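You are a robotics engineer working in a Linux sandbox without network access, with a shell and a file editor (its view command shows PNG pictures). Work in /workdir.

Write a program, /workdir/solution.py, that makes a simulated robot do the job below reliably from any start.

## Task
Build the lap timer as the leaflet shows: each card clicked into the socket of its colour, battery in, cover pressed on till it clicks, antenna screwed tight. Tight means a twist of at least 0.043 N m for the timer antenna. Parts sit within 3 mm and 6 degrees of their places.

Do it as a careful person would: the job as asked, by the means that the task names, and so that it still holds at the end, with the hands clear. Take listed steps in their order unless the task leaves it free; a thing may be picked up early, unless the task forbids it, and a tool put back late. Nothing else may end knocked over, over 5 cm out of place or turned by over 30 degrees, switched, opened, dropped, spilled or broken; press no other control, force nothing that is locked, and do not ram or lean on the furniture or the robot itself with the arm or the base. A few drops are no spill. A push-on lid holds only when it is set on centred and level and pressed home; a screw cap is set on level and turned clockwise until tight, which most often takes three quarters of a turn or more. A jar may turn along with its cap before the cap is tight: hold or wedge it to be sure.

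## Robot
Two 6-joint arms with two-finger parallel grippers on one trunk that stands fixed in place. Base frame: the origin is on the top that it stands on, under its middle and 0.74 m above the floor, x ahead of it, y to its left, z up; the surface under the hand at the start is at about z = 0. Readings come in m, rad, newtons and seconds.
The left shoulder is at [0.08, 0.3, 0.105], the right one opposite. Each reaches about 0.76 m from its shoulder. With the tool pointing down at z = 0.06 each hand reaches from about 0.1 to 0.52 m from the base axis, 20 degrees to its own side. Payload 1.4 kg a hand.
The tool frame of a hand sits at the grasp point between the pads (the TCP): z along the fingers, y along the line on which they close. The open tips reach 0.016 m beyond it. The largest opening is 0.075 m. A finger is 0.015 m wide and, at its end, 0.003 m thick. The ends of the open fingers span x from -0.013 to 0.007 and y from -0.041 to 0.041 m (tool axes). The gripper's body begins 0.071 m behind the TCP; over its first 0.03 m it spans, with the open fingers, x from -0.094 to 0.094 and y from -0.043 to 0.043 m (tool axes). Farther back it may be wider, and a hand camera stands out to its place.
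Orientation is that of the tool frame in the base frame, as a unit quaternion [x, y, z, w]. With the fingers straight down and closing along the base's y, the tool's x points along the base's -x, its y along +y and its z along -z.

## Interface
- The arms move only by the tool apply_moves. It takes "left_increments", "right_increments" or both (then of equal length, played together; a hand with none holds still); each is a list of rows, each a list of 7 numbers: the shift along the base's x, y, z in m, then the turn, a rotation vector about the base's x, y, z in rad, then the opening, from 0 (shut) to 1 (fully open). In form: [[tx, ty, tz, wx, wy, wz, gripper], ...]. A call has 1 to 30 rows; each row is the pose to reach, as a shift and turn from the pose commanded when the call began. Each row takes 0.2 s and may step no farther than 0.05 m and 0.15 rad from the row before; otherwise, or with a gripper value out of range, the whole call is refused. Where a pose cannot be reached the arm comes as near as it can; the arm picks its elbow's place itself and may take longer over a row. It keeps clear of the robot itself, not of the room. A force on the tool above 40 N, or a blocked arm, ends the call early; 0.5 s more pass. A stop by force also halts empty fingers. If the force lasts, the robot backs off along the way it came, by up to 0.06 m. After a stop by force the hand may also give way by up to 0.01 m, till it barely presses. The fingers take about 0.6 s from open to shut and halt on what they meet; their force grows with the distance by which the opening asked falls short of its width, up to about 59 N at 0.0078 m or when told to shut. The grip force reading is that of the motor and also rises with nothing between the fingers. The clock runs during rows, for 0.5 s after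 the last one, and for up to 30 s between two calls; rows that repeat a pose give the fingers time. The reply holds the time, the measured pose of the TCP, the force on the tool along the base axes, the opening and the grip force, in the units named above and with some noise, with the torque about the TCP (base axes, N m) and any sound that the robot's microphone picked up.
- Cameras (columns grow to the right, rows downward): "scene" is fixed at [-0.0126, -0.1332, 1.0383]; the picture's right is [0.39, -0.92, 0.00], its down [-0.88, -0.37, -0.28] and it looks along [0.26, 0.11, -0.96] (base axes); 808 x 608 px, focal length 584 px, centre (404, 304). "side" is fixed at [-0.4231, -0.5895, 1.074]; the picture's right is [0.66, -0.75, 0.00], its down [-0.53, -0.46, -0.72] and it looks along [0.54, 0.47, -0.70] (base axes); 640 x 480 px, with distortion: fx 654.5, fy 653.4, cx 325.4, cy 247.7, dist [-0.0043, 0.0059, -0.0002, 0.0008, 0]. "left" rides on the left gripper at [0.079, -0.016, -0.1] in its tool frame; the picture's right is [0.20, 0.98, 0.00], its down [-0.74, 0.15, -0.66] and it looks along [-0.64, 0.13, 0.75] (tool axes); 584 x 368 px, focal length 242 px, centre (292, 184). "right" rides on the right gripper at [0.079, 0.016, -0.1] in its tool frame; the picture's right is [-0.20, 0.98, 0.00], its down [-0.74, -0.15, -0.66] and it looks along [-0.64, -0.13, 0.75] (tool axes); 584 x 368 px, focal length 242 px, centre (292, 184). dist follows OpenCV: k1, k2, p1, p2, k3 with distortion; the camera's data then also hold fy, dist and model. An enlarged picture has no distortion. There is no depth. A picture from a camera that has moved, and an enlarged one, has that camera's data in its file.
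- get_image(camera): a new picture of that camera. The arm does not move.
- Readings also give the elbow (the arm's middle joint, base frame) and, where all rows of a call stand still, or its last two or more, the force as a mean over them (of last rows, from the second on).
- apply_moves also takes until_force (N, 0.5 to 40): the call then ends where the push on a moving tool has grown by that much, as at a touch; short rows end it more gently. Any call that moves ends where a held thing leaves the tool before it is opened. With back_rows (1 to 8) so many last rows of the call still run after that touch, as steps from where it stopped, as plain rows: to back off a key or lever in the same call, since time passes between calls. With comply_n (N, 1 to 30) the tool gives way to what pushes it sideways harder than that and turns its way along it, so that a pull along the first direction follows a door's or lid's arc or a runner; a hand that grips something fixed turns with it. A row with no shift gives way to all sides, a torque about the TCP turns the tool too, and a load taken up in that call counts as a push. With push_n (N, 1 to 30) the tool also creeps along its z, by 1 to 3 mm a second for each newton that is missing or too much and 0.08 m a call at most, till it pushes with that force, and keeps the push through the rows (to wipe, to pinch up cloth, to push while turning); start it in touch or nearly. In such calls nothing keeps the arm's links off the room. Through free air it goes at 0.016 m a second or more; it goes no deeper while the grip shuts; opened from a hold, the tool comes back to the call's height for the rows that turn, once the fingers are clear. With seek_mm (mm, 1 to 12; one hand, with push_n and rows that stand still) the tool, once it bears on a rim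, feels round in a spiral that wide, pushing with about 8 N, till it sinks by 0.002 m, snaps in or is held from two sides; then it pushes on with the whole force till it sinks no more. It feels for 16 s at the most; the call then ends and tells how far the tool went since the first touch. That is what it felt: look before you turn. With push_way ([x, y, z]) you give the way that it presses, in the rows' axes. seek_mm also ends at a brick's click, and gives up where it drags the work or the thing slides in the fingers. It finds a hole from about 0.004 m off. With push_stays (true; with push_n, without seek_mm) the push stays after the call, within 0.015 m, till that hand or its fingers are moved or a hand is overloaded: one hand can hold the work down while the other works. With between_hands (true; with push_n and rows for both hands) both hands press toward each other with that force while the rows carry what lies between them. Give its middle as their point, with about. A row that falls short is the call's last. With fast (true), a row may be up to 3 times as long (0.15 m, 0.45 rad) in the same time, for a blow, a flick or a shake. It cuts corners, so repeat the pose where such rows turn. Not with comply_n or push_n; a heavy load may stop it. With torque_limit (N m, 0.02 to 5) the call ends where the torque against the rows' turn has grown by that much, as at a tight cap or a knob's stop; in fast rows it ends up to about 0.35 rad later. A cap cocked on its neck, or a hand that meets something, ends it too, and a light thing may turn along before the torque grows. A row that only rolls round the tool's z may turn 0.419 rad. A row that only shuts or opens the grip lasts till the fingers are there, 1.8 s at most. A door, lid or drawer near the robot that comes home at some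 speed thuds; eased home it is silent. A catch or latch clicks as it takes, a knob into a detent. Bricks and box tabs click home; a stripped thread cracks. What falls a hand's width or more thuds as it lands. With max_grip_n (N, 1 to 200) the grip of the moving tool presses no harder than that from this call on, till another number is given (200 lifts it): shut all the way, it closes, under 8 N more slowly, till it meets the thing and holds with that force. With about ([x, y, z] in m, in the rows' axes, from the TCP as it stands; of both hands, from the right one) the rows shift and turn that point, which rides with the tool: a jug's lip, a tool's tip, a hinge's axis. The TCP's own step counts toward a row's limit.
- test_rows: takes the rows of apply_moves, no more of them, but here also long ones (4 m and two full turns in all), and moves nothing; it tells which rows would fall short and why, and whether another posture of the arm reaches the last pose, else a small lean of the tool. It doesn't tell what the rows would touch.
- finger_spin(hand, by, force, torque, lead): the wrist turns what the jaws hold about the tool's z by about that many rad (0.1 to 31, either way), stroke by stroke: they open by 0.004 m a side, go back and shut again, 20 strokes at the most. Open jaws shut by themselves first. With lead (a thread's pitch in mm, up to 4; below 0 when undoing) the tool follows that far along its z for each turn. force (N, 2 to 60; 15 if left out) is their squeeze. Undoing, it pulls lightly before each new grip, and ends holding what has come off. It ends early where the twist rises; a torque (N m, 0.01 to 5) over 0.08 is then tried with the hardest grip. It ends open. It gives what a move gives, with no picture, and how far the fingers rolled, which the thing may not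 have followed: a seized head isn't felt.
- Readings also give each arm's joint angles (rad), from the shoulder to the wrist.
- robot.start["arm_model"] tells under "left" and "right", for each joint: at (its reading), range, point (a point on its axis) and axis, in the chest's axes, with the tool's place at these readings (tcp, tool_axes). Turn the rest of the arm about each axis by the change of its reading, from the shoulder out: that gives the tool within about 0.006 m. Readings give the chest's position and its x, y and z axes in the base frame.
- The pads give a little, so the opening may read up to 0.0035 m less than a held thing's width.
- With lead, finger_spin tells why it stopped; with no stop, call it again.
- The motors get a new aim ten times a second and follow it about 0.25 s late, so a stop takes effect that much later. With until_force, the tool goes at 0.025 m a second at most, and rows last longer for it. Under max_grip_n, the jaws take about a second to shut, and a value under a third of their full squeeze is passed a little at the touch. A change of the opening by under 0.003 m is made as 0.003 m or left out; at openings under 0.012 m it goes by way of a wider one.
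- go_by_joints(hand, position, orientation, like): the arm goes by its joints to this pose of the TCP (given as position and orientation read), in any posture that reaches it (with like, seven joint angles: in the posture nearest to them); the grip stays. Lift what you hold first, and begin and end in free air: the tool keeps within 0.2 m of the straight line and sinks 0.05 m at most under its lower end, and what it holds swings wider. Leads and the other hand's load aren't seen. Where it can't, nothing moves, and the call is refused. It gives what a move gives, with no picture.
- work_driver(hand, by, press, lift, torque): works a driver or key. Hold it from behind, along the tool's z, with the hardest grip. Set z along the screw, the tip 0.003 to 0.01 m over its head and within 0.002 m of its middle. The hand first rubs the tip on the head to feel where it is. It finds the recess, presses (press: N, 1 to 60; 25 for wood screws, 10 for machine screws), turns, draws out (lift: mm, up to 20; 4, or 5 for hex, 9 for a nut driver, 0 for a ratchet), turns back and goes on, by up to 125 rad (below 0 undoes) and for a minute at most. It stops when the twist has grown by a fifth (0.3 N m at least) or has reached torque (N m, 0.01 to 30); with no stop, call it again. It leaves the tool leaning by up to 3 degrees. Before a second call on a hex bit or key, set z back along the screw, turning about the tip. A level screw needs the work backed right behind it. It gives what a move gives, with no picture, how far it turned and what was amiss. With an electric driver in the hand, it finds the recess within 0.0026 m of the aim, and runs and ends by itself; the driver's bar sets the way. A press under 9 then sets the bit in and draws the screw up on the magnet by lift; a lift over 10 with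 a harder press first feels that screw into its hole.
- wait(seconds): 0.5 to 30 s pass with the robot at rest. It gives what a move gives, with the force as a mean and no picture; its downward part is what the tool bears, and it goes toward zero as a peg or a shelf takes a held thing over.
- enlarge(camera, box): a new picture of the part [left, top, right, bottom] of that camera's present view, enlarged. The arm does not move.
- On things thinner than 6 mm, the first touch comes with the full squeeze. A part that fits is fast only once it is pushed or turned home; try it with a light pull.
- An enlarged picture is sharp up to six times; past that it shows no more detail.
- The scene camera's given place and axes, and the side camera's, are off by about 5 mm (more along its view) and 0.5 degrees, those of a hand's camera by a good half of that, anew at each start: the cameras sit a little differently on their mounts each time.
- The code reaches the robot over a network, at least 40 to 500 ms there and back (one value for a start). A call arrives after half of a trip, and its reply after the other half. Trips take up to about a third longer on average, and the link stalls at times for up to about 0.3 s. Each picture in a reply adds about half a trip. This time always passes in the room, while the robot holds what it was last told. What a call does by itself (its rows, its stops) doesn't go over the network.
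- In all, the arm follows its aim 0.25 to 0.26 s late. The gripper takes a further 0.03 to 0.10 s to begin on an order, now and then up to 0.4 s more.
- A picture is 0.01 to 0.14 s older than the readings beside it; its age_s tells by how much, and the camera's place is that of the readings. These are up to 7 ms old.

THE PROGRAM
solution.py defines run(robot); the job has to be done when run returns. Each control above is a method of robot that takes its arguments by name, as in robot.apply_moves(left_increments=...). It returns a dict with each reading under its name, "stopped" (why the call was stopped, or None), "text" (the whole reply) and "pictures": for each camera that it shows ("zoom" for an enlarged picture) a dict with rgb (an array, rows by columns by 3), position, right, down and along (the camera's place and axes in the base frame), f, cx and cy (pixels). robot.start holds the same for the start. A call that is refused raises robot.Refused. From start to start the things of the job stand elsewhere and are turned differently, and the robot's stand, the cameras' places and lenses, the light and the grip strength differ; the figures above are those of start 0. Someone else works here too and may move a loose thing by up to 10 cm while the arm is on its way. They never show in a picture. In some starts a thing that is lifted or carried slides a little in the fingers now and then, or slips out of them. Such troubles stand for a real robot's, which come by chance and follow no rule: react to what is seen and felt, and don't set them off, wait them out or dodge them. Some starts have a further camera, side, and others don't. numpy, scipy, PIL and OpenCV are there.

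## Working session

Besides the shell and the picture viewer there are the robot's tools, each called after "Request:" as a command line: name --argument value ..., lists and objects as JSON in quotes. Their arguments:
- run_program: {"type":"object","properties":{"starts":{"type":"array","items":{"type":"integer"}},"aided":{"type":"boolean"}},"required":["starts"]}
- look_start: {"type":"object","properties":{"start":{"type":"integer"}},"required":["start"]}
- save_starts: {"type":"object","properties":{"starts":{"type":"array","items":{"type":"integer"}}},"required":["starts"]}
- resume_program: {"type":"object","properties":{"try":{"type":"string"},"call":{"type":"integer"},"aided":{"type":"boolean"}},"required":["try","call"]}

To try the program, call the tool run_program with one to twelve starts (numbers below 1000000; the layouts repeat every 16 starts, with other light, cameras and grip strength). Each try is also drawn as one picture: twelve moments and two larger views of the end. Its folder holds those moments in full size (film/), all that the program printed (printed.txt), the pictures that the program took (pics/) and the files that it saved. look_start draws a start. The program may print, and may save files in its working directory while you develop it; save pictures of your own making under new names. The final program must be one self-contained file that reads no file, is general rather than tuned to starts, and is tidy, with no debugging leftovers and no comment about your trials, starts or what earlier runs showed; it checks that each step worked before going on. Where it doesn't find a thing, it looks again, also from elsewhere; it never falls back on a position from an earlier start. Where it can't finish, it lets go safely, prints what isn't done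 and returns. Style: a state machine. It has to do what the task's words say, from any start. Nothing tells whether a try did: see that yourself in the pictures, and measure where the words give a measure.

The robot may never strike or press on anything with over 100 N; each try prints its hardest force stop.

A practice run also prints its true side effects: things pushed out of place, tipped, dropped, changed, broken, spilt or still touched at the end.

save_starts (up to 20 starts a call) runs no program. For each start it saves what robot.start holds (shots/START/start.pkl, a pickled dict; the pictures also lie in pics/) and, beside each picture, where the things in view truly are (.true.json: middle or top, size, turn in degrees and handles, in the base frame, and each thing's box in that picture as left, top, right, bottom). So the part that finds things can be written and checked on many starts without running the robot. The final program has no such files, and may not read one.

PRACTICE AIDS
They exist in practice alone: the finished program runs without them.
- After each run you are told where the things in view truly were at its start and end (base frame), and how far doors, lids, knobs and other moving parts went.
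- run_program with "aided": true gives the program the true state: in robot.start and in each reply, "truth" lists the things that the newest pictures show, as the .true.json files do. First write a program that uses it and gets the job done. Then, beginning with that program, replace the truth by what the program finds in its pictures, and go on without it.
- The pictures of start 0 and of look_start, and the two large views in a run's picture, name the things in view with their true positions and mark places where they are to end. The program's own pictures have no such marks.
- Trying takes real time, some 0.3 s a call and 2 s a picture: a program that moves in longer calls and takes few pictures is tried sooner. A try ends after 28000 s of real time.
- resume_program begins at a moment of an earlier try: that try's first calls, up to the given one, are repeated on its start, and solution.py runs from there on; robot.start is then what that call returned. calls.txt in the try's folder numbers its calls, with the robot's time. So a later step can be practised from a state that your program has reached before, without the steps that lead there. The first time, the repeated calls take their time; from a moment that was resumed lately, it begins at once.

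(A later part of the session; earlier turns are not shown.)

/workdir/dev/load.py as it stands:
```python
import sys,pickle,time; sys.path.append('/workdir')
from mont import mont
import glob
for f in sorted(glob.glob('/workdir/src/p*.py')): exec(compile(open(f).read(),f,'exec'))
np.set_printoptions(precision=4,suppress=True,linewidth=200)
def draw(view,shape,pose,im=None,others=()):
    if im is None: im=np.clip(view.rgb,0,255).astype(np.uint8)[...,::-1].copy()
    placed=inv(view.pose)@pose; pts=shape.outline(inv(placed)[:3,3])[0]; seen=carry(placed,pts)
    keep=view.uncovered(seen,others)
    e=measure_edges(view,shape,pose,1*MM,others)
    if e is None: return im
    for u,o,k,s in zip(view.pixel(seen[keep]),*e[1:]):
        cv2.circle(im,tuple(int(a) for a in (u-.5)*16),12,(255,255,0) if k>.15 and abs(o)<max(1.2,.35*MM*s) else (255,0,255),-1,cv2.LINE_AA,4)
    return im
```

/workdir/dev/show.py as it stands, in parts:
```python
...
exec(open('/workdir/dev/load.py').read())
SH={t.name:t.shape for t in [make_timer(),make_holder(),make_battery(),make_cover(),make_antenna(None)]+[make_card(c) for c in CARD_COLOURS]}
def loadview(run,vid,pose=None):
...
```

```bash
cd /workdir && for f in runs/02[567]*/log.txt runs/034*/log.txt; do awk -v f=${f:5:12} '/FORCED/{forced=1} /slipped/{ if(!forced) s=s" "$3"-"$4; forced=0} END{if(s) print f, s}' $f; done; sed -n '785,830p' runs/034_start51/log.txt | cut -c1-130; sed -n '965,1014p' runs/034_start51/log.txt | cut -c1-150
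```

```text
025_start16/  yellow-card
025_start21/  battery-slipped
026_start32/  antenna-slipped
026_start45/  yellow-card
027_start18/  white-card
027_start25/  battery-slipped
027_start35/  yellow-card
034_start50/  red-card
034_start51/  white-card cover-slipped antenna-slipped
034_start52/  battery-slipped
034_start53/  battery-slipped
034_start55/  green-card
034_start62/  cover-slipped
034_start63/  battery-slipped
  FORCED DROP antenna GRASP [370. 393.  63.]
  !! Trouble('the antenna slipped from the left hand')
RECOVER antenna call=970 t=1966 real=3054
    grip left 0.016 -> 0.016 0.1
FIND antenna call=971 t=1968 real=3055
      fit#485 [406] antenna q 0.31 n 17 moved [ 0.   0.9  0.  -0.7  0.2 -1. ] at [276.5 210.5  45. ] 0.9s
      fit#486 [406] antenna q 0.19 n 10 moved [-1.7 -1.4  0.2  0.6 -1.   0. ] at [279.3 196.2  45.2] 0.7s
      fit#487 [406] antenna q 0.06 n 9 moved [ 0.2  1.  -1.1  2.2  1.3  0.1] at [274.8 186.9  45.1] 1.3s
      fit#488 [407] antenna q 0.31 n 17 moved [ 0.7 -0.   0.1 -0.4  0.4 -0.9] at [276.5 220.   45.1] 0.7s
      fit#489 [407] antenna q 0.04 n 2 moved [ 0.  -0.9  0.  -0.4 -0.  -0.7] at [279.5 231.2  45. ] 0.6s
      fit#490 [407] antenna q 0.18 n 25 moved [-0.1 -1.1  1.6  6.1 -0.   0. ] at [271.1 227.   45. ] 0.9s
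      fit#491 [408] antenna q 0.18 n 23 moved [ 0.  -1.8  3.7  0.2 -1.5  0.3] at [  99.8 -448.8   48.7] 1.1s
      fit#492 [408] antenna q 0.17 n 22 moved [ 2.4 -0.7  0.3  0.2 -1.3  0.1] at [ 101.4 -444.    45.3] 1.1s
      fit#493 [408] antenna q 0.13 n 16 moved [ 0.9  2.7 -1.6  3.2 -1.3 -0.1] at [  83.8 -455.5   45.9] 1.1s
      fit#494 [410] antenna q 0.70 n 23 moved [-1.6  0.3 -0.4 -0.1 -0.8 -0. ] at [273.4 196.4  44.6] 0.8s
      fit#495 [410] antenna q 0.33 n 15 moved [-0.4 -2.2  0.2  0.6  0.3 -0. ] at [279.1 205.8  45.2] 0.5s
      fit#496 [410] antenna q 0.06 n 7 moved [-0.1  0.6 -2.7 -0.8 -0.7 -0. ] at [292.6 222.6  44.8] 0.6s
      fit#497 [411] antenna q 0.53 n 25 moved [-2.5  0.2 -0.1  2.6 -2.3  1.1] at [291.3 261.5  44.9] 0.6s
      fit#498 [411] antenna q 0.55 n 18 moved [-2.9 -1.2 -0.  -0.5 -0.7 -0.3] at [290.1 259.3  45. ] 0.6s
      fit#499 [411] antenna q 0.08 n 3 moved [ 0.1 -1.  -8.6  0.3  0.  -0. ] at [277.6 280.5  44.8] 0.8s
      fit#500 [412] antenna q 0.00 n 0 moved [-0.4  0.3  0.  -0.1  0.1 -0. ] at [297.1 227.8  45. ] 0.5s
      fit#501 [412] antenna q 0.21 n 15 moved [-0.1  4.9  2.6  3.1 -0.1 -0. ] at [283.  238.6   7.3] 0.7s
      fit#502 [412] antenna q 0.08 n 10 moved [-0.  -1.  -2.7  0.8  0.   0. ] at [295.3 230.7   7.2] 0.7s
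      fit#503 [414] antenna q 0.12 n 17 moved [-2.4  0.3  1.2  1.1 -0.9  0.2] at [269.7 177.7   4.9] 1.2s
      fit#504 [414] antenna q 0.06 n 8 moved [ 0.4 -0.2 -0.1 -0.6  0.4  0.1] at [275.5 178.1   7.7] 1.0s
      fit#505 [415] antenna q 0.10 n 12 moved [ 3.6 -0.8  0.2 -0.4  0.7 -0.1] at [260.6 222.3  45.2] 1.2s
      fit#506 [415] antenna q 0.11 n 15 moved [ 0.4  0.6  0.   1.1 -1.6 -0.5] at [269.6 210.9   7.7] 1.2s
      fit#507 [415] antenna q 0.05 n 6 moved [-0.9 -1.1  0.9  1.5 -1.2 -0.1] at [268.2 224.5   6.4] 1.2s
      fit#508 [416] antenna q 0.13 n 17 moved [ 0.4 -0.5  0.1  0.3 -0.3 -0. ] at [276.9 257.1  45.1] 0.8s
      fit#509 [416] antenna q 0.03 n 4 moved [ 1.2 -0.3 -1.2  0.9  1.5  0.3] at [263.6 244.7   8.4] 0.9s
      fit#510 [416] antenna q 0.07 n 9 moved [ 3.5  8.6  0.3  1.8 -1.5 -0.1] at [280.7 231.7  10.8] 1.1s
      fit#511 [418] antenna q 0.02 n 2 moved [-1.   0.8  0.3  0.3  0.5 -0. ] at [257.8 231.8   6.4] 1.2s
      fit#512 [418] antenna q 0.00 n 0 moved [-0.3  0.2 -0.5  0.3  0.3 -0. ] at [249.2 225.7   7. ] 1.1s
      fit#513 [419] antenna q 0.02 n 3 moved [-0.2  0.2  0.2  0.5 -0.3 -0.1] at [258.5 272.3   7.1] 0.8s
      fit#514 [419] antenna q 0.03 n 4 moved [ 0.8 -0.2  2.2 -0.8  0.5 -0.1] at [258.2 276.8   8.2] 0.7s
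      fit#515 [420] antenna q 0.04 n 4 moved [-0.2 -1.3  0.3  0.4 -0.1 -0.4] at [246.3 344.1  45.3] 0.7s
      fit#516 [420] antenna q 0.09 n 12 moved [ 1.1 -4.2  0.3  2.6 -0.5  0.2] at [255.2 338.3   8.4] 0.6s
      fit#517 [420] antenna q 0.05 n 6 moved [ 0.6  0.5 -1.1  0.6  1.5  0.1] at [256.9 337.4   7.9] 0.6s
      fit#518 [422] antenna q 0.18 n 20 moved [ 1.3 -3.6  0.7  1.8  0.6  0.5] at [352.  428.9  45.7] 1.1s
      fit#519 [422] antenna q 0.41 n 47 moved [ 2.6  2.4  2.1 -3.7 -0.8 -1.6] at [362.3 429.6   9.9] 1.1s
      fit#520 [422] antenna q 0.40 n 45 moved [ 1.7  0.2  1.7  0.3 -2.2 -1.4] at [363.5 429.6   9.1] 1.1s
      fit#521 [422] antenna q 0.41 n 47 moved [ 0.6 -0.1 -0.  -0.1 -0.  -0.8] at [362.3 429.6  10.6] 2.3s
      fit#522 [423] antenna q 0.27 n 31 moved [-2.2 -2.4 -0.5 -0.1  0.8 -0.5] at [369.5 393.3  44.5] 1.1s
      fit#523 [423] antenna q 0.24 n 20 moved [ 2.5 -7.5 -0.1  1.3 -3.9  0.5] at [364.4 397.2  44.9] 1.0s
      fit#524 [423] antenna q 0.02 n 2 moved [ 0.3  0.9  1.  -2.1  0.7 -0. ] at [373.6 416.5  45.3] 1.2s
      fit#525 [424] antenna q 0.00 n 0 moved [0. 0. 0. 0. 0. 0.] at [342.4 474.5  45. ] 1.0s
      fit#657 [492] antenna q 0.02 n 2 moved [-0.1 -1.1 -0.  -1.1  0.  -0. ] at [195.9 295.6   7.2] 0.6s
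      fit#658 [492] antenna q 0.05 n 5 moved [-2.3  0.5  0.9  0.9  1.6  0. ] at [200.6 302.3   5. ] 0.6s
      fit#659 [494] antenna q 0.33 n 39 moved [ 4.   3.9 -5.6 -4.2 -3.2  0. ] at [361.6 362.8  11.1] 0.8s
      fit#660 [494] antenna q 0.20 n 18 moved [-0.6 -0.2 -0.2  0.1  0.3  0. ] at [377.1 365.1   6.7] 0.6s
      fit#661 [495] antenna q 0.78 n 62 moved [ 3.9  4.3  0.  -5.2 -0.6  0.2] at [375.2 431.1  11.2] 0.5s
      fit#662 [495] antenna q 0.77 n 62 moved [ 2.9  0.8  0.1 -0.3 -3.3  0.2] at [375.5 430.8  10.2] 0.5s
      fit#663 [495] antenna q 0.79 n 64 moved [ 0.1 -0.  -0.5 -0.8 -1.9 -0. ] at [375.  430.6  11.3] 1.0s
APPROACH antenna call=1094 t=2527 real=3846
    grip left 0.004 -> 0.004 0.1
    grip plan left score -0.3 direct None open 0.004 tilt 0 [0.355 0.436 0.02 ] [-0.2 -1.  -0. ] [ 0.068 -0.015  0.   ]
      fit#664 [496] antenna q 0.40 n 53 moved [-2.5 -5.  -1.  -2.2 -6.5  2.5] at [357.6 425.6  44. ] 0.6s
      fit#665 [496] antenna q 0.10 n 14 moved [ 0.1 -1.1 -2.1  1.1  0.3 -0.2] at [373.6 428.8  11.3] 0.8s
      fit#666 [496] antenna q 0.45 n 61 moved [-3.4 -2.  -0.8 -2.6 -7.1  0.7] at [361.9 428.    7.9] 0.7s
      fit#667 [496] antenna q 0.50 n 67 moved [-1.9 -0.7  1.2  1.4 -3.   1.4] at [361.1 428.9   5.9] 1.4s
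    grip left 0.004 -> 0.0028 0.1
    grip plan left score -0.5 direct None open 0.004 tilt 0 [0.397 0.442 0.02 ] [-0.3 -0.9 -0. ] [-0.069 -0.013  0.   ]
      fit#668 [497] antenna q 0.45 n 60 moved [ 2.1 -3.1 -2.6 -3.5 -2.8 -3. ] at [370.4 429.   42.4] 0.8s
      fit#669 [497] antenna q 0.39 n 53 moved [ 1.8 -3.1 -0.6  5.3  2.2 -1. ] at [372.1 429.7  13.3] 0.6s
      fit#670 [497] antenna q 0.44 n 59 moved [ 2.8 -1.  -0.4 -0.  -7.3 -0. ] at [371.3 429.1  14.1] 0.6s
      fit#671 [497] antenna q 0.56 n 72 moved [ 1.5 -3.8 -1.4 -8.9 -3.6  0.5] at [371.8 425.1  41.3] 1.3s
    grip left 0.030600000000000002 -> 0.0316 0.0
    grip plan left score 10.0 direct True open 0.031 tilt 14 [0.371 0.44  0.08 ] [ 0.4 -0.9  0.2] None
      fit#672 [498] antenna q 0.32 n 38 moved [ 0.8 -6.4 -2.  -2.4  4.9  0.1] at [369.9 436.9  43. ] 0.6s
      fit#673 [498] antenna q 0.64 n 83 moved [  0.4  -4.    2.  -10.1  -0.4   1. ] at [375.  427.2  44.1] 0.5s
      fit#674 [498] antenna q 0.32 n 38 moved [ 0.6 -0.1  0.9 -0.4  0.1  0.1] at [372.3 431.3  42. ] 0.5s
      fit#675 [498] antenna q 0.67 n 86 moved [ 1.  -1.6  0.2 -2.9 -1.8  0.4] at [375.9 425.7  45. ] 1.2s
    grip plan left score 9.4 direct True open 0.031 tilt 27 [0.37  0.449 0.077] [ 0.4 -0.8  0.4] None
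GRASP antenna call=1107 t=2576 real=3899
    grip left 0 -> 0.0156 24.0
      fit#676 [499] antenna q 0.58 n 55 moved [-0.5 -0.8 -0.2 -3.3  0.2  0. ] at [377.  430.3  80.3] 0.3s
ALIGN antenna call=1115 t=2590 real=3907
    note left 2591.6 ['stopped in row 5 (left hand): the held thing left the tool; the commanded pose is now the measured one'] stopped in row 5 (left
  !! Trouble('the antenna slipped from the left hand')
RECOVER antenna call=1116 t=2592 real=3909
    grip left 0.016 -> 0.016 0.0
FIND antenna call=1117 t=2593 real=3909
      fit#677 [501] antenna q 0.05 n 5 moved [-0.4 -0.1 -0.2  0.1 -0.9  0.1] at [318.1 425.9  44.8] 0.5s
      fit#678 [501] antenna q 0.88 n 120 moved [-1.8 -0.1 -4.6  0.4  0.4  1.2] at [319.4 435.6   5.4] 0.3s
APPROACH antenna call=1121 t=2596 real=3918
    grip plan left score 0.4 direct False open 0.026 tilt 12 [0.349 0.419 0.022] [-0.9  0.5 -0.2] None
      fit#679 [502] antenna q 0.90 n 102 moved [-0.9  0.8 -0.3 -0.3  0.2  3.3] at [320.  435.7   7.4] 0.0s
    grip plan left score 0.4 direct False open 0.026 tilt 12 [0.348 0.418 0.022] [-0.8  0.5 -0.2] None
GRASP antenna call=1125 t=2604 real=3922
    grip left 0 -> 0.0124 21.7
      fit#680 [503] antenna q 0.95 n 83 moved [ 1.3 -0.1 -0.6  0.3  0.8  0.1] at [319.3 435.4  47.9] 0.0s
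LAY_DOWN antenna call=1131 t=2612 real=3927
      fit#681 [504] antenna q 0.97 n 83 moved [ 0.6 -0.   0.4  0.   0.5  0.1] at [168.6  61.7  52.1] 0.0s
    grip left 0.0264 -> 0.0264 0.0
FIND antenna call=1137 t=2623 real=3936
  !! TypeError("can't multiply sequence by non-int of type 'numpy.bool'")
```

Request:
save_starts --starts '[65,66,67,69,71,73,74,75,77,78,79,82]'

```text
shots/65: start.pkl, pics/000_scene.true.json, pics/000_right.true.json, pics/000_left.true.json, pics/000_side.true.json
shots/66: start.pkl, pics/000_scene.true.json, pics/000_right.true.json, pics/000_left.true.json, pics/000_side.true.json
shots/67: start.pkl, pics/000_scene.true.json, pics/000_right.true.json, pics/000_left.true.json, pics/000_side.true.json
shots/69: start.pkl, pics/000_scene.true.json, pics/000_right.true.json, pics/000_left.true.json, pics/000_side.true.json
shots/71: start.pkl, pics/000_scene.true.json, pics/000_right.true.json, pics/000_left.true.json, pics/000_side.true.json
shots/73: start.pkl, pics/000_scene.true.json, pics/000_right.true.json, pics/000_left.true.json, pics/000_side.true.json
shots/74: start.pkl, pics/000_scene.true.json, pics/000_right.true.json, pics/000_left.true.json, pics/000_side.true.json
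shots/75: start.pkl, pics/000_scene.true.json, pics/000_right.true.json, pics/000_left.true.json, pics/000_side.true.json
shots/77: start.pkl, pics/000_scene.true.json, pics/000_right.true.json, pics/000_left.true.json, pics/000_side.true.json
shots/78: start.pkl, pics/000_scene.true.json, pics/000_right.true.json, pics/000_left.true.json, pics/000_side.true.json
shots/79: start.pkl, pics/000_scene.true.json, pics/000_right.true.json, pics/000_left.true.json, pics/000_side.true.json
shots/82: start.pkl, pics/000_scene.true.json, pics/000_right.true.json, pics/000_left.true.json, pics/000_side.true.json
```

```bash
cd /workdir && python3 dev/show.py 034_start51 519 661 666 675 v421 v409
```

```text
Traceback (most recent call last):
  File "/workdir/dev/show.py", line 19, in <module>
    for v in views: ims.append(draw(v,SH[f['name']],f['result'][0],others=[(SH[n],p) for n,p in f['others']]))
                                                                            ~~^^^
KeyError: 'thrust rig'
```

View /workdir/pics/a.png

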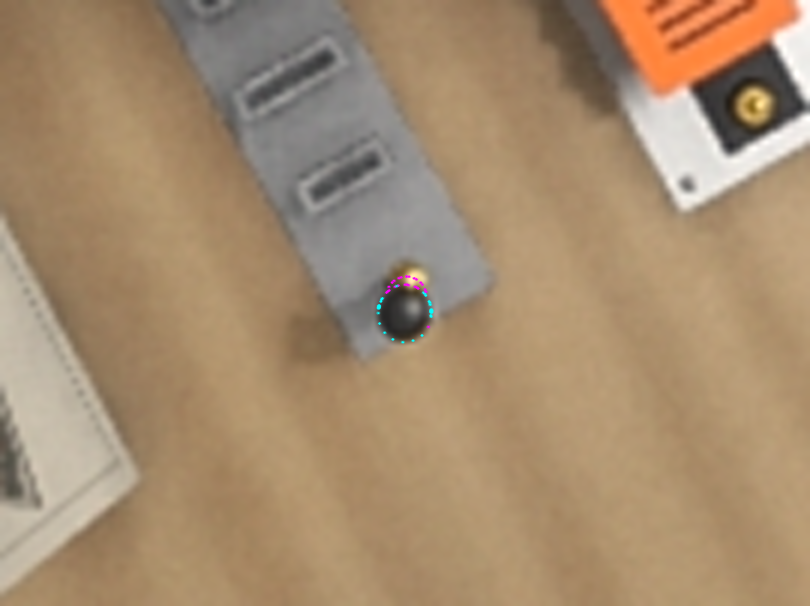

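```bash
cd /workdir && sed -i 's/\[make_timer(),make_holder(),/[make_rig(),make_timer(),make_holder(),/' dev/show.py && python3 dev/show.py 034_start51 519 661 666 675 v421 v409
```

```text
(no output)
```

View /workdir/pics/a.png

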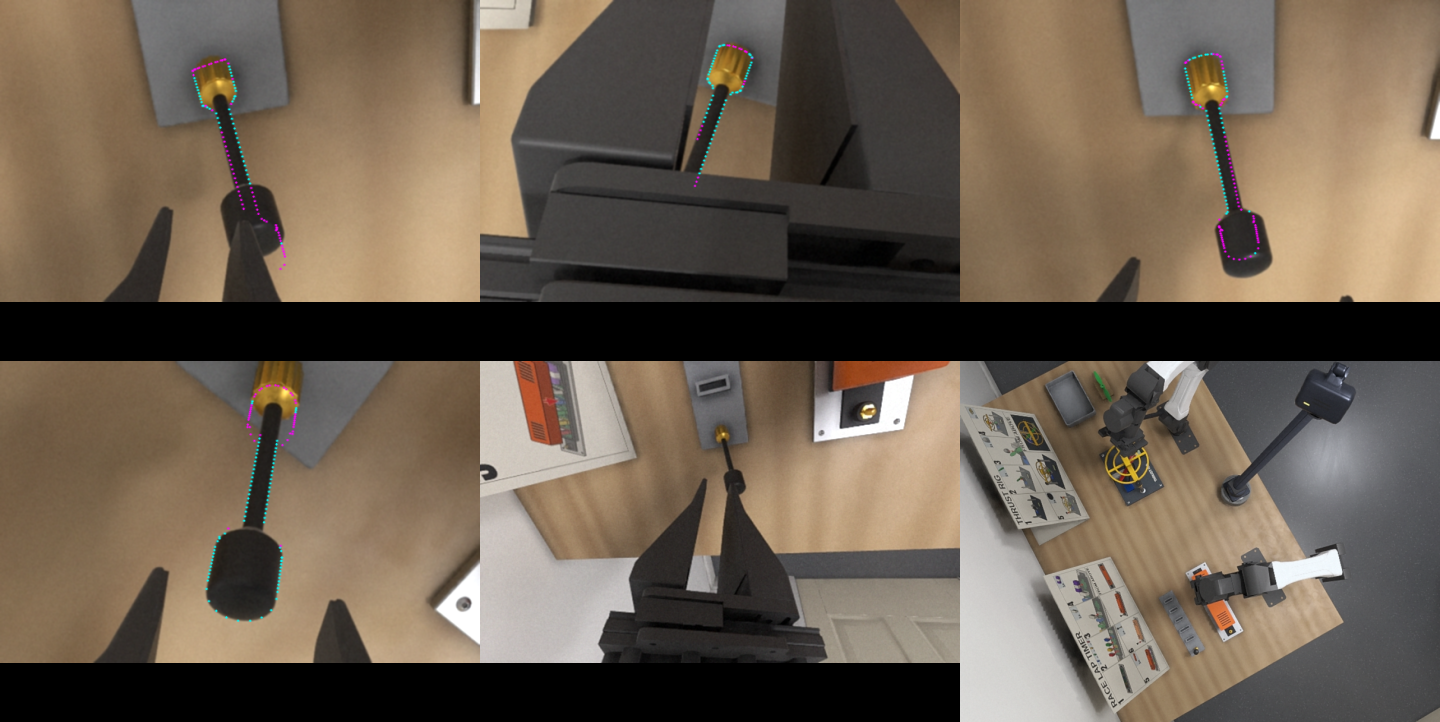

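```bash
cd /workdir; cat build.sh; cat dev/debug.py; wc -l src/*.py
```

```text
#!/bin/sh
cd /workdir; cat src/p*.py > solution.py; [ "$1" = final ] || cat dev/debug.py >> solution.py; python3 -m py_compile solution.py && wc -l solution.py


# ---- development hooks (not part of the final program)
import pickle, time, os, sys
np.set_printoptions(precision=3, suppress=True, linewidth=200)
DBG = dict(n=0, log=open('log.txt', 'w'), robot=None, clock=0, keep=[])
SKIP = ()
LIMIT = 4200
RESUME = True
STOP = lambda job, name: name == 'CHOOSE'
DROPS = 0
PROBE = None
NO_SIDE = .5
def log(*a):
    print(*a, file=DBG['log'], flush=True)
def six(p): return (untwist(p) / np.repeat([MM, DEG], 3)).round(1)
_View = View.__init__
def _view_init(self, picture, gains, pose, screens=(), balls=np.zeros((0, 4))):
    _View(self, picture, gains, pose, screens, balls)
    DBG['n'] += 1; self.id = DBG['n']
    cv2.imwrite(f'v{self.id:03d}.png', picture['rgb'][..., ::-1])
    pickle.dump(dict(pic={k: v for k, v in picture.items() if k != 'rgb'}, gains=gains, pose=pose, balls=balls, hands=[(a.width, a.tool) for a in DBG['job'].arms], screens=[(p, m) for s, p, m in screens]), open(f'v{self.id:03d}.pkl', 'wb'))
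    watchdog()
View.__init__ = _view_init
class Overtime(BaseException): pass
def watchdog():
    if time.time() - DBG['t0'] > LIMIT or DBG['clock'] > 6000: raise Overtime()
_fit = fit
def fit(views, shape, guess, doubt, reach=6, others=(), enough=.85):
    t = time.time(); r = _fit(views, shape, guess, doubt, reach, others, enough)
    names = {id(t.shape): t.name for t in DBG['job'].things}
    DBG['keep'].append(dict(views=[(v.id, v.pose, bool(v.screens)) for v in views], name=names.get(id(shape), 'other'), guess=guess, freedom=doubt, reach=reach, others=[(names[id(s)], p) for s, p in others], result=tuple(r)))
    log(f'      fit#{len(DBG["keep"]) - 1}', [v.id for v in views], names.get(id(shape), 'other'), 'q %.2f n %d' % r[1:], 'moved', six(inv(guess) @ r.pose), 'at', (r.pose[:3, 3] * 1000).round(1), '%.1fs' % (time.time() - t))
    return r
_take = Arm.take
def _take2(self, reply, freely=True):
    DBG['clock'] = reply['clock']; watchdog()
    notes = [l for l in reply['text'].split('\n') if l and not l.startswith(('left_', 'right_', 'chest', 'clock', 'stops so far')) and 'stops so far' not in l and 'joints allow' not in l]
    if notes or reply['stopped']: log('    note', self.side, reply['clock'], notes, reply['stopped'])
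    return _take(self, reply, freely)
Arm.take = _take2
_play = Arm.play
def _play2(self, qs, **o):
    DBG.setdefault('plays', []).append(dict(side=self.side, clock=DBG['clock'], qs=np.array(qs), start=self.joints, other=self.other.joints, offsets=self.offsets, correction=self.correction, things=[(t.name, t.pose) for t in self.things], held=self.held and (self.held.name, self.in_hand), opening=self.opening))
    if DROPS and self.held and self.opening == 0 and not o and len(qs) >= 4 and DBG['state'] in ('GRASP', 'LAY_DOWN', 'HAND_OVER', 'ALIGN') and self.held.name not in DBG['dropped']:
        hit = np.nonzero(DBG['rng'].random(len(qs)) < DROPS * (1 if self.held.kind == 'card' else 2.5))[0]
        if len(hit) and np.abs(qs[-1] - qs[0]).max() > .02:
            DBG['dropped'].add(self.held.name); _play(self, qs[:hit[0] + 1])
            log('  FORCED DROP', self.held.name, DBG['state'], ((self.tool @ self.in_hand)[:3, 3] * 1000).round())
            self.opening = self.held_width + 12 * MM; _play(self, [self.aim] * 2); self.opening = 0
            return _play(self, [self.aim] * 7, max_grip_n=10)
    return _play(self, qs, **o)
Arm.play = _play2
_grip = Arm.grip
def _grip2(self, opening, **o):
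    _grip(self, opening, **o); log('    grip', self.side, opening, '->', self.width, self.reply[self.side + '_grip_force'])
Arm.grip = _grip2
_meets = Arm.meets_body
def _meets2(self, qs, opening):
    r = _meets(self, qs, opening); t = self.forward(qs[3])
    if r: log('      refused', self.side, t[:3, 3], t[:3, X].round(1), t[:3, Z].round(1), self.forward(qs[-1])[:3, 3])
    return r
Arm.meets_body = _meets2
_best = Planner.best_grip
def _best2(self, part):
    g = _best(self, part); log('    grip plan', g.arm.side, 'score %.1f' % g.score, 'direct', g.direct, 'open', round(g.opening, 3), 'tilt %.0f' % (np.arccos(min(1, -g.tool[2, 2])) / DEG), g.tool[:3, 3], g.tool[:3, X].round(1), g.sweep); return g
Planner.best_grip = _best2
for _s in State:
    if hasattr(Job, _s.name.lower()):
        def _wrap(f, name):
            def g(self):
                log(f'{name} {self.part.name if self.part else ""} call={DBG["calls"]} t={DBG["clock"]:.0f} real={time.time() - DBG["t0"]:.0f}')
                DBG['state'] = name
                if STOP and STOP(self, name): raise Overtime()
                dump(self, name)
                try: r = f(self)
                except Exception as e: log('  !!', repr(e)); raise
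                if name == 'CALIBRATE': log('  offsets', [((a.offsets / DEG).round(1), six(a.stand)) for a in self.arms], 'timer', six(self.timer.pose))
                if name in ('SURVEY', 'SCOUT'): log('  rig %.2f things' % self.eyes.rig_score, [(t.name, None if t.pose is None else (t.pose[:3, 3] * 1000).round().astype(int).tolist() + [round(heading(t.pose, Z) / DEG)]) for t in self.things])
                return r
            return g
        setattr(Job, _s.name.lower(), _wrap(getattr(Job, _s.name.lower()), _s.name))
ARM = 'offsets stand correction mount in_hand held_width aim opening adrift heard joints width reply'.split()
def dump(job, name):
    d = dict(state=name, clock=DBG['clock'], part=job.part and job.part.name, seat=job.seat, rolled=job.rolled, failed=job.failed and job.failed.name,
             grip=job.grip and tuple(job.grip._replace(arm=job.grip.arm.side)),
             arms=[({k: getattr(a, k) for k in ARM}, a.held and a.held.name) for a in job.arms],
             cams=[(c.correction, c.anchored) for c in job.eyes.fixed], overview=job.eyes.overview and job.eyes.overview.id,
             things=[(t.name, t.pose, getattr(t, 'fitted', None), getattr(t, 'fallen', None)) for t in job.things],
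             last={t.name: t.last_seen for t in job.things}, firsts=[v.id for v in job.eyes.first_views.values()], rig_score=job.eyes.rig_score)
    for a, _ in d['arms']: a['reply'] = {k: v for k, v in a['reply'].items() if k != 'pictures'}
    pickle.dump(d, open(f'state{DBG["calls"]:04d}{name}.pkl', 'wb'))
def restore(job, path):
    d = pickle.load(open(path, 'rb'))
    for name, pose, fitted, fallen in d['things']:
        if name == 'leaflet': job.things.append(make_leaflet()); job.eyes.leaflets.append(job.things[-1])
        t = [t for t in job.things if t.name == name][-1]
        t.pose, t.fitted, t.fallen = pose, fitted, fallen
        t.last_seen = d.get('last', {}).get(name, np.r_[(d['arms'][0][0]['reply']['left_position'])[:2], 0])
    job.eyes.rig_score = d.get('rig_score', .3)
    if 'last' not in d: job.stand.pose = levelled(d['arms'][0][0]['stand'], 0)
    by = {t.name: t for t in job.things}; by[None] = None
    for a, (fields, held) in zip(job.arms, d['arms']): vars(a).update(fields); a.held = by[held]
    for c, (c.correction, c.anchored) in zip(job.eyes.fixed, d['cams']): pass
    job.part, job.seat, job.rolled, job.failed = by[d['part']], d['seat'], d['rolled'], d['failed'] and State[d['failed']]
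    if d['grip']: job.grip = Grip(*d['grip']); job.grip = job.grip._replace(arm=job.left if job.grip.arm == 'left' else job.right)
    def old(k):
        f = f'{os.path.dirname(path)}/v{k:03d}'; v = pickle.load(open(f + '.pkl', 'rb'))
        return View(dict(v['pic'], rgb=cv2.imread(f + '.png')[..., ::-1]), v['gains'], v['pose'])
    job.eyes.overview = old(d['overview'])
    job.eyes.first_views = {c: old(k) for c, k in zip(job.eyes.fixed, d.get('firsts', [1]))}
    return State[d['state']]
class Counting:
    def __init__(self, robot, start): self.r, self.start, self.Refused = robot, start, robot.Refused
    def __getattr__(self, name):
        def call(**k):
            r = getattr(self.r, name)(**k); DBG['calls'] += 1
            if name == 'test_rows' and 'short' in r['text']: log('    test', len(list(k.values())[0]), r['text'][:420].replace('\n', ' | '))
            return r
        return call
def pick(start):
    import glob
    best = (1e9, None)
    for f in glob.glob('/workdir/runs/0[3-9]*/state*.pkl'):
        d = pickle.load(open(f, 'rb')); r = max((a[0]['reply'] for a in d['arms']), key=lambda r: r['clock'])
        off = abs(d['clock'] - start['clock']) * .001 + sum(np.abs(np.array(r[k]) - start[k]).sum() for k in ('left_position', 'right_position', 'left_elbow', 'right_elbow'))
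        best = min(best, (off, f))
    print('resuming', best); return best[1]
def run(robot):
    global RESUME
    if RESUME is True: RESUME = pick(robot.start)
    DBG['t0'] = time.time(); DBG['calls'] = int(os.path.basename(RESUME)[5:9]) if RESUME else 0
    start = pickle.load(open(os.path.dirname(RESUME) + '/first.pkl', 'rb')) if RESUME else dict(robot.start)
    if not RESUME and int(start['pictures']['scene']['rgb'].sum()) % 100 < 100 * NO_SIDE: start['pictures'] = {k: v for k, v in start['pictures'].items() if k != 'side'}; print('NO SIDE'); log('NO SIDE')
    pickle.dump(start, open('first.pkl', 'wb'))
    job = DBG['job'] = Job(Counting(robot, start))
    _choose = job.choose
    def choose():
        job.parts = [p for p in job.parts if not any(k in p.name for k in SKIP)]
        return _choose()
    job.choose = choose
    DBG['rng'] = np.random.default_rng(int(start['pictures']['scene']['rgb'].sum())); DBG['dropped'] = set()
    try:
        if PROBE: restore(job, RESUME); exec(open(PROBE).read(), globals()); return probe(job)
        job.run(restore(job, RESUME) if RESUME else State.SURVEY)
        while DROPS and job.part and not job.part.fitted and job.part in job.parts:
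            log('  GAVE UP', job.part.name); job.parts.remove(job.part); job.run(State.CHOOSE)
    except Overtime: print('WATCHDOG')
    finally: pickle.dump(DBG['keep'], open('fits.pkl', 'wb')); pickle.dump(DBG.get('plays'), open('plays.pkl', 'wb')); log('end real', round(time.time() - DBG['t0']))
    96 src/p1_geometry.py
   287 src/p2_vision.py
   219 src/p3_things.py
   312 src/p4_arms.py
   347 src/p5_eyes.py
   260 src/p6_plans.py
   435 src/p7_job.py
  1956 total
```

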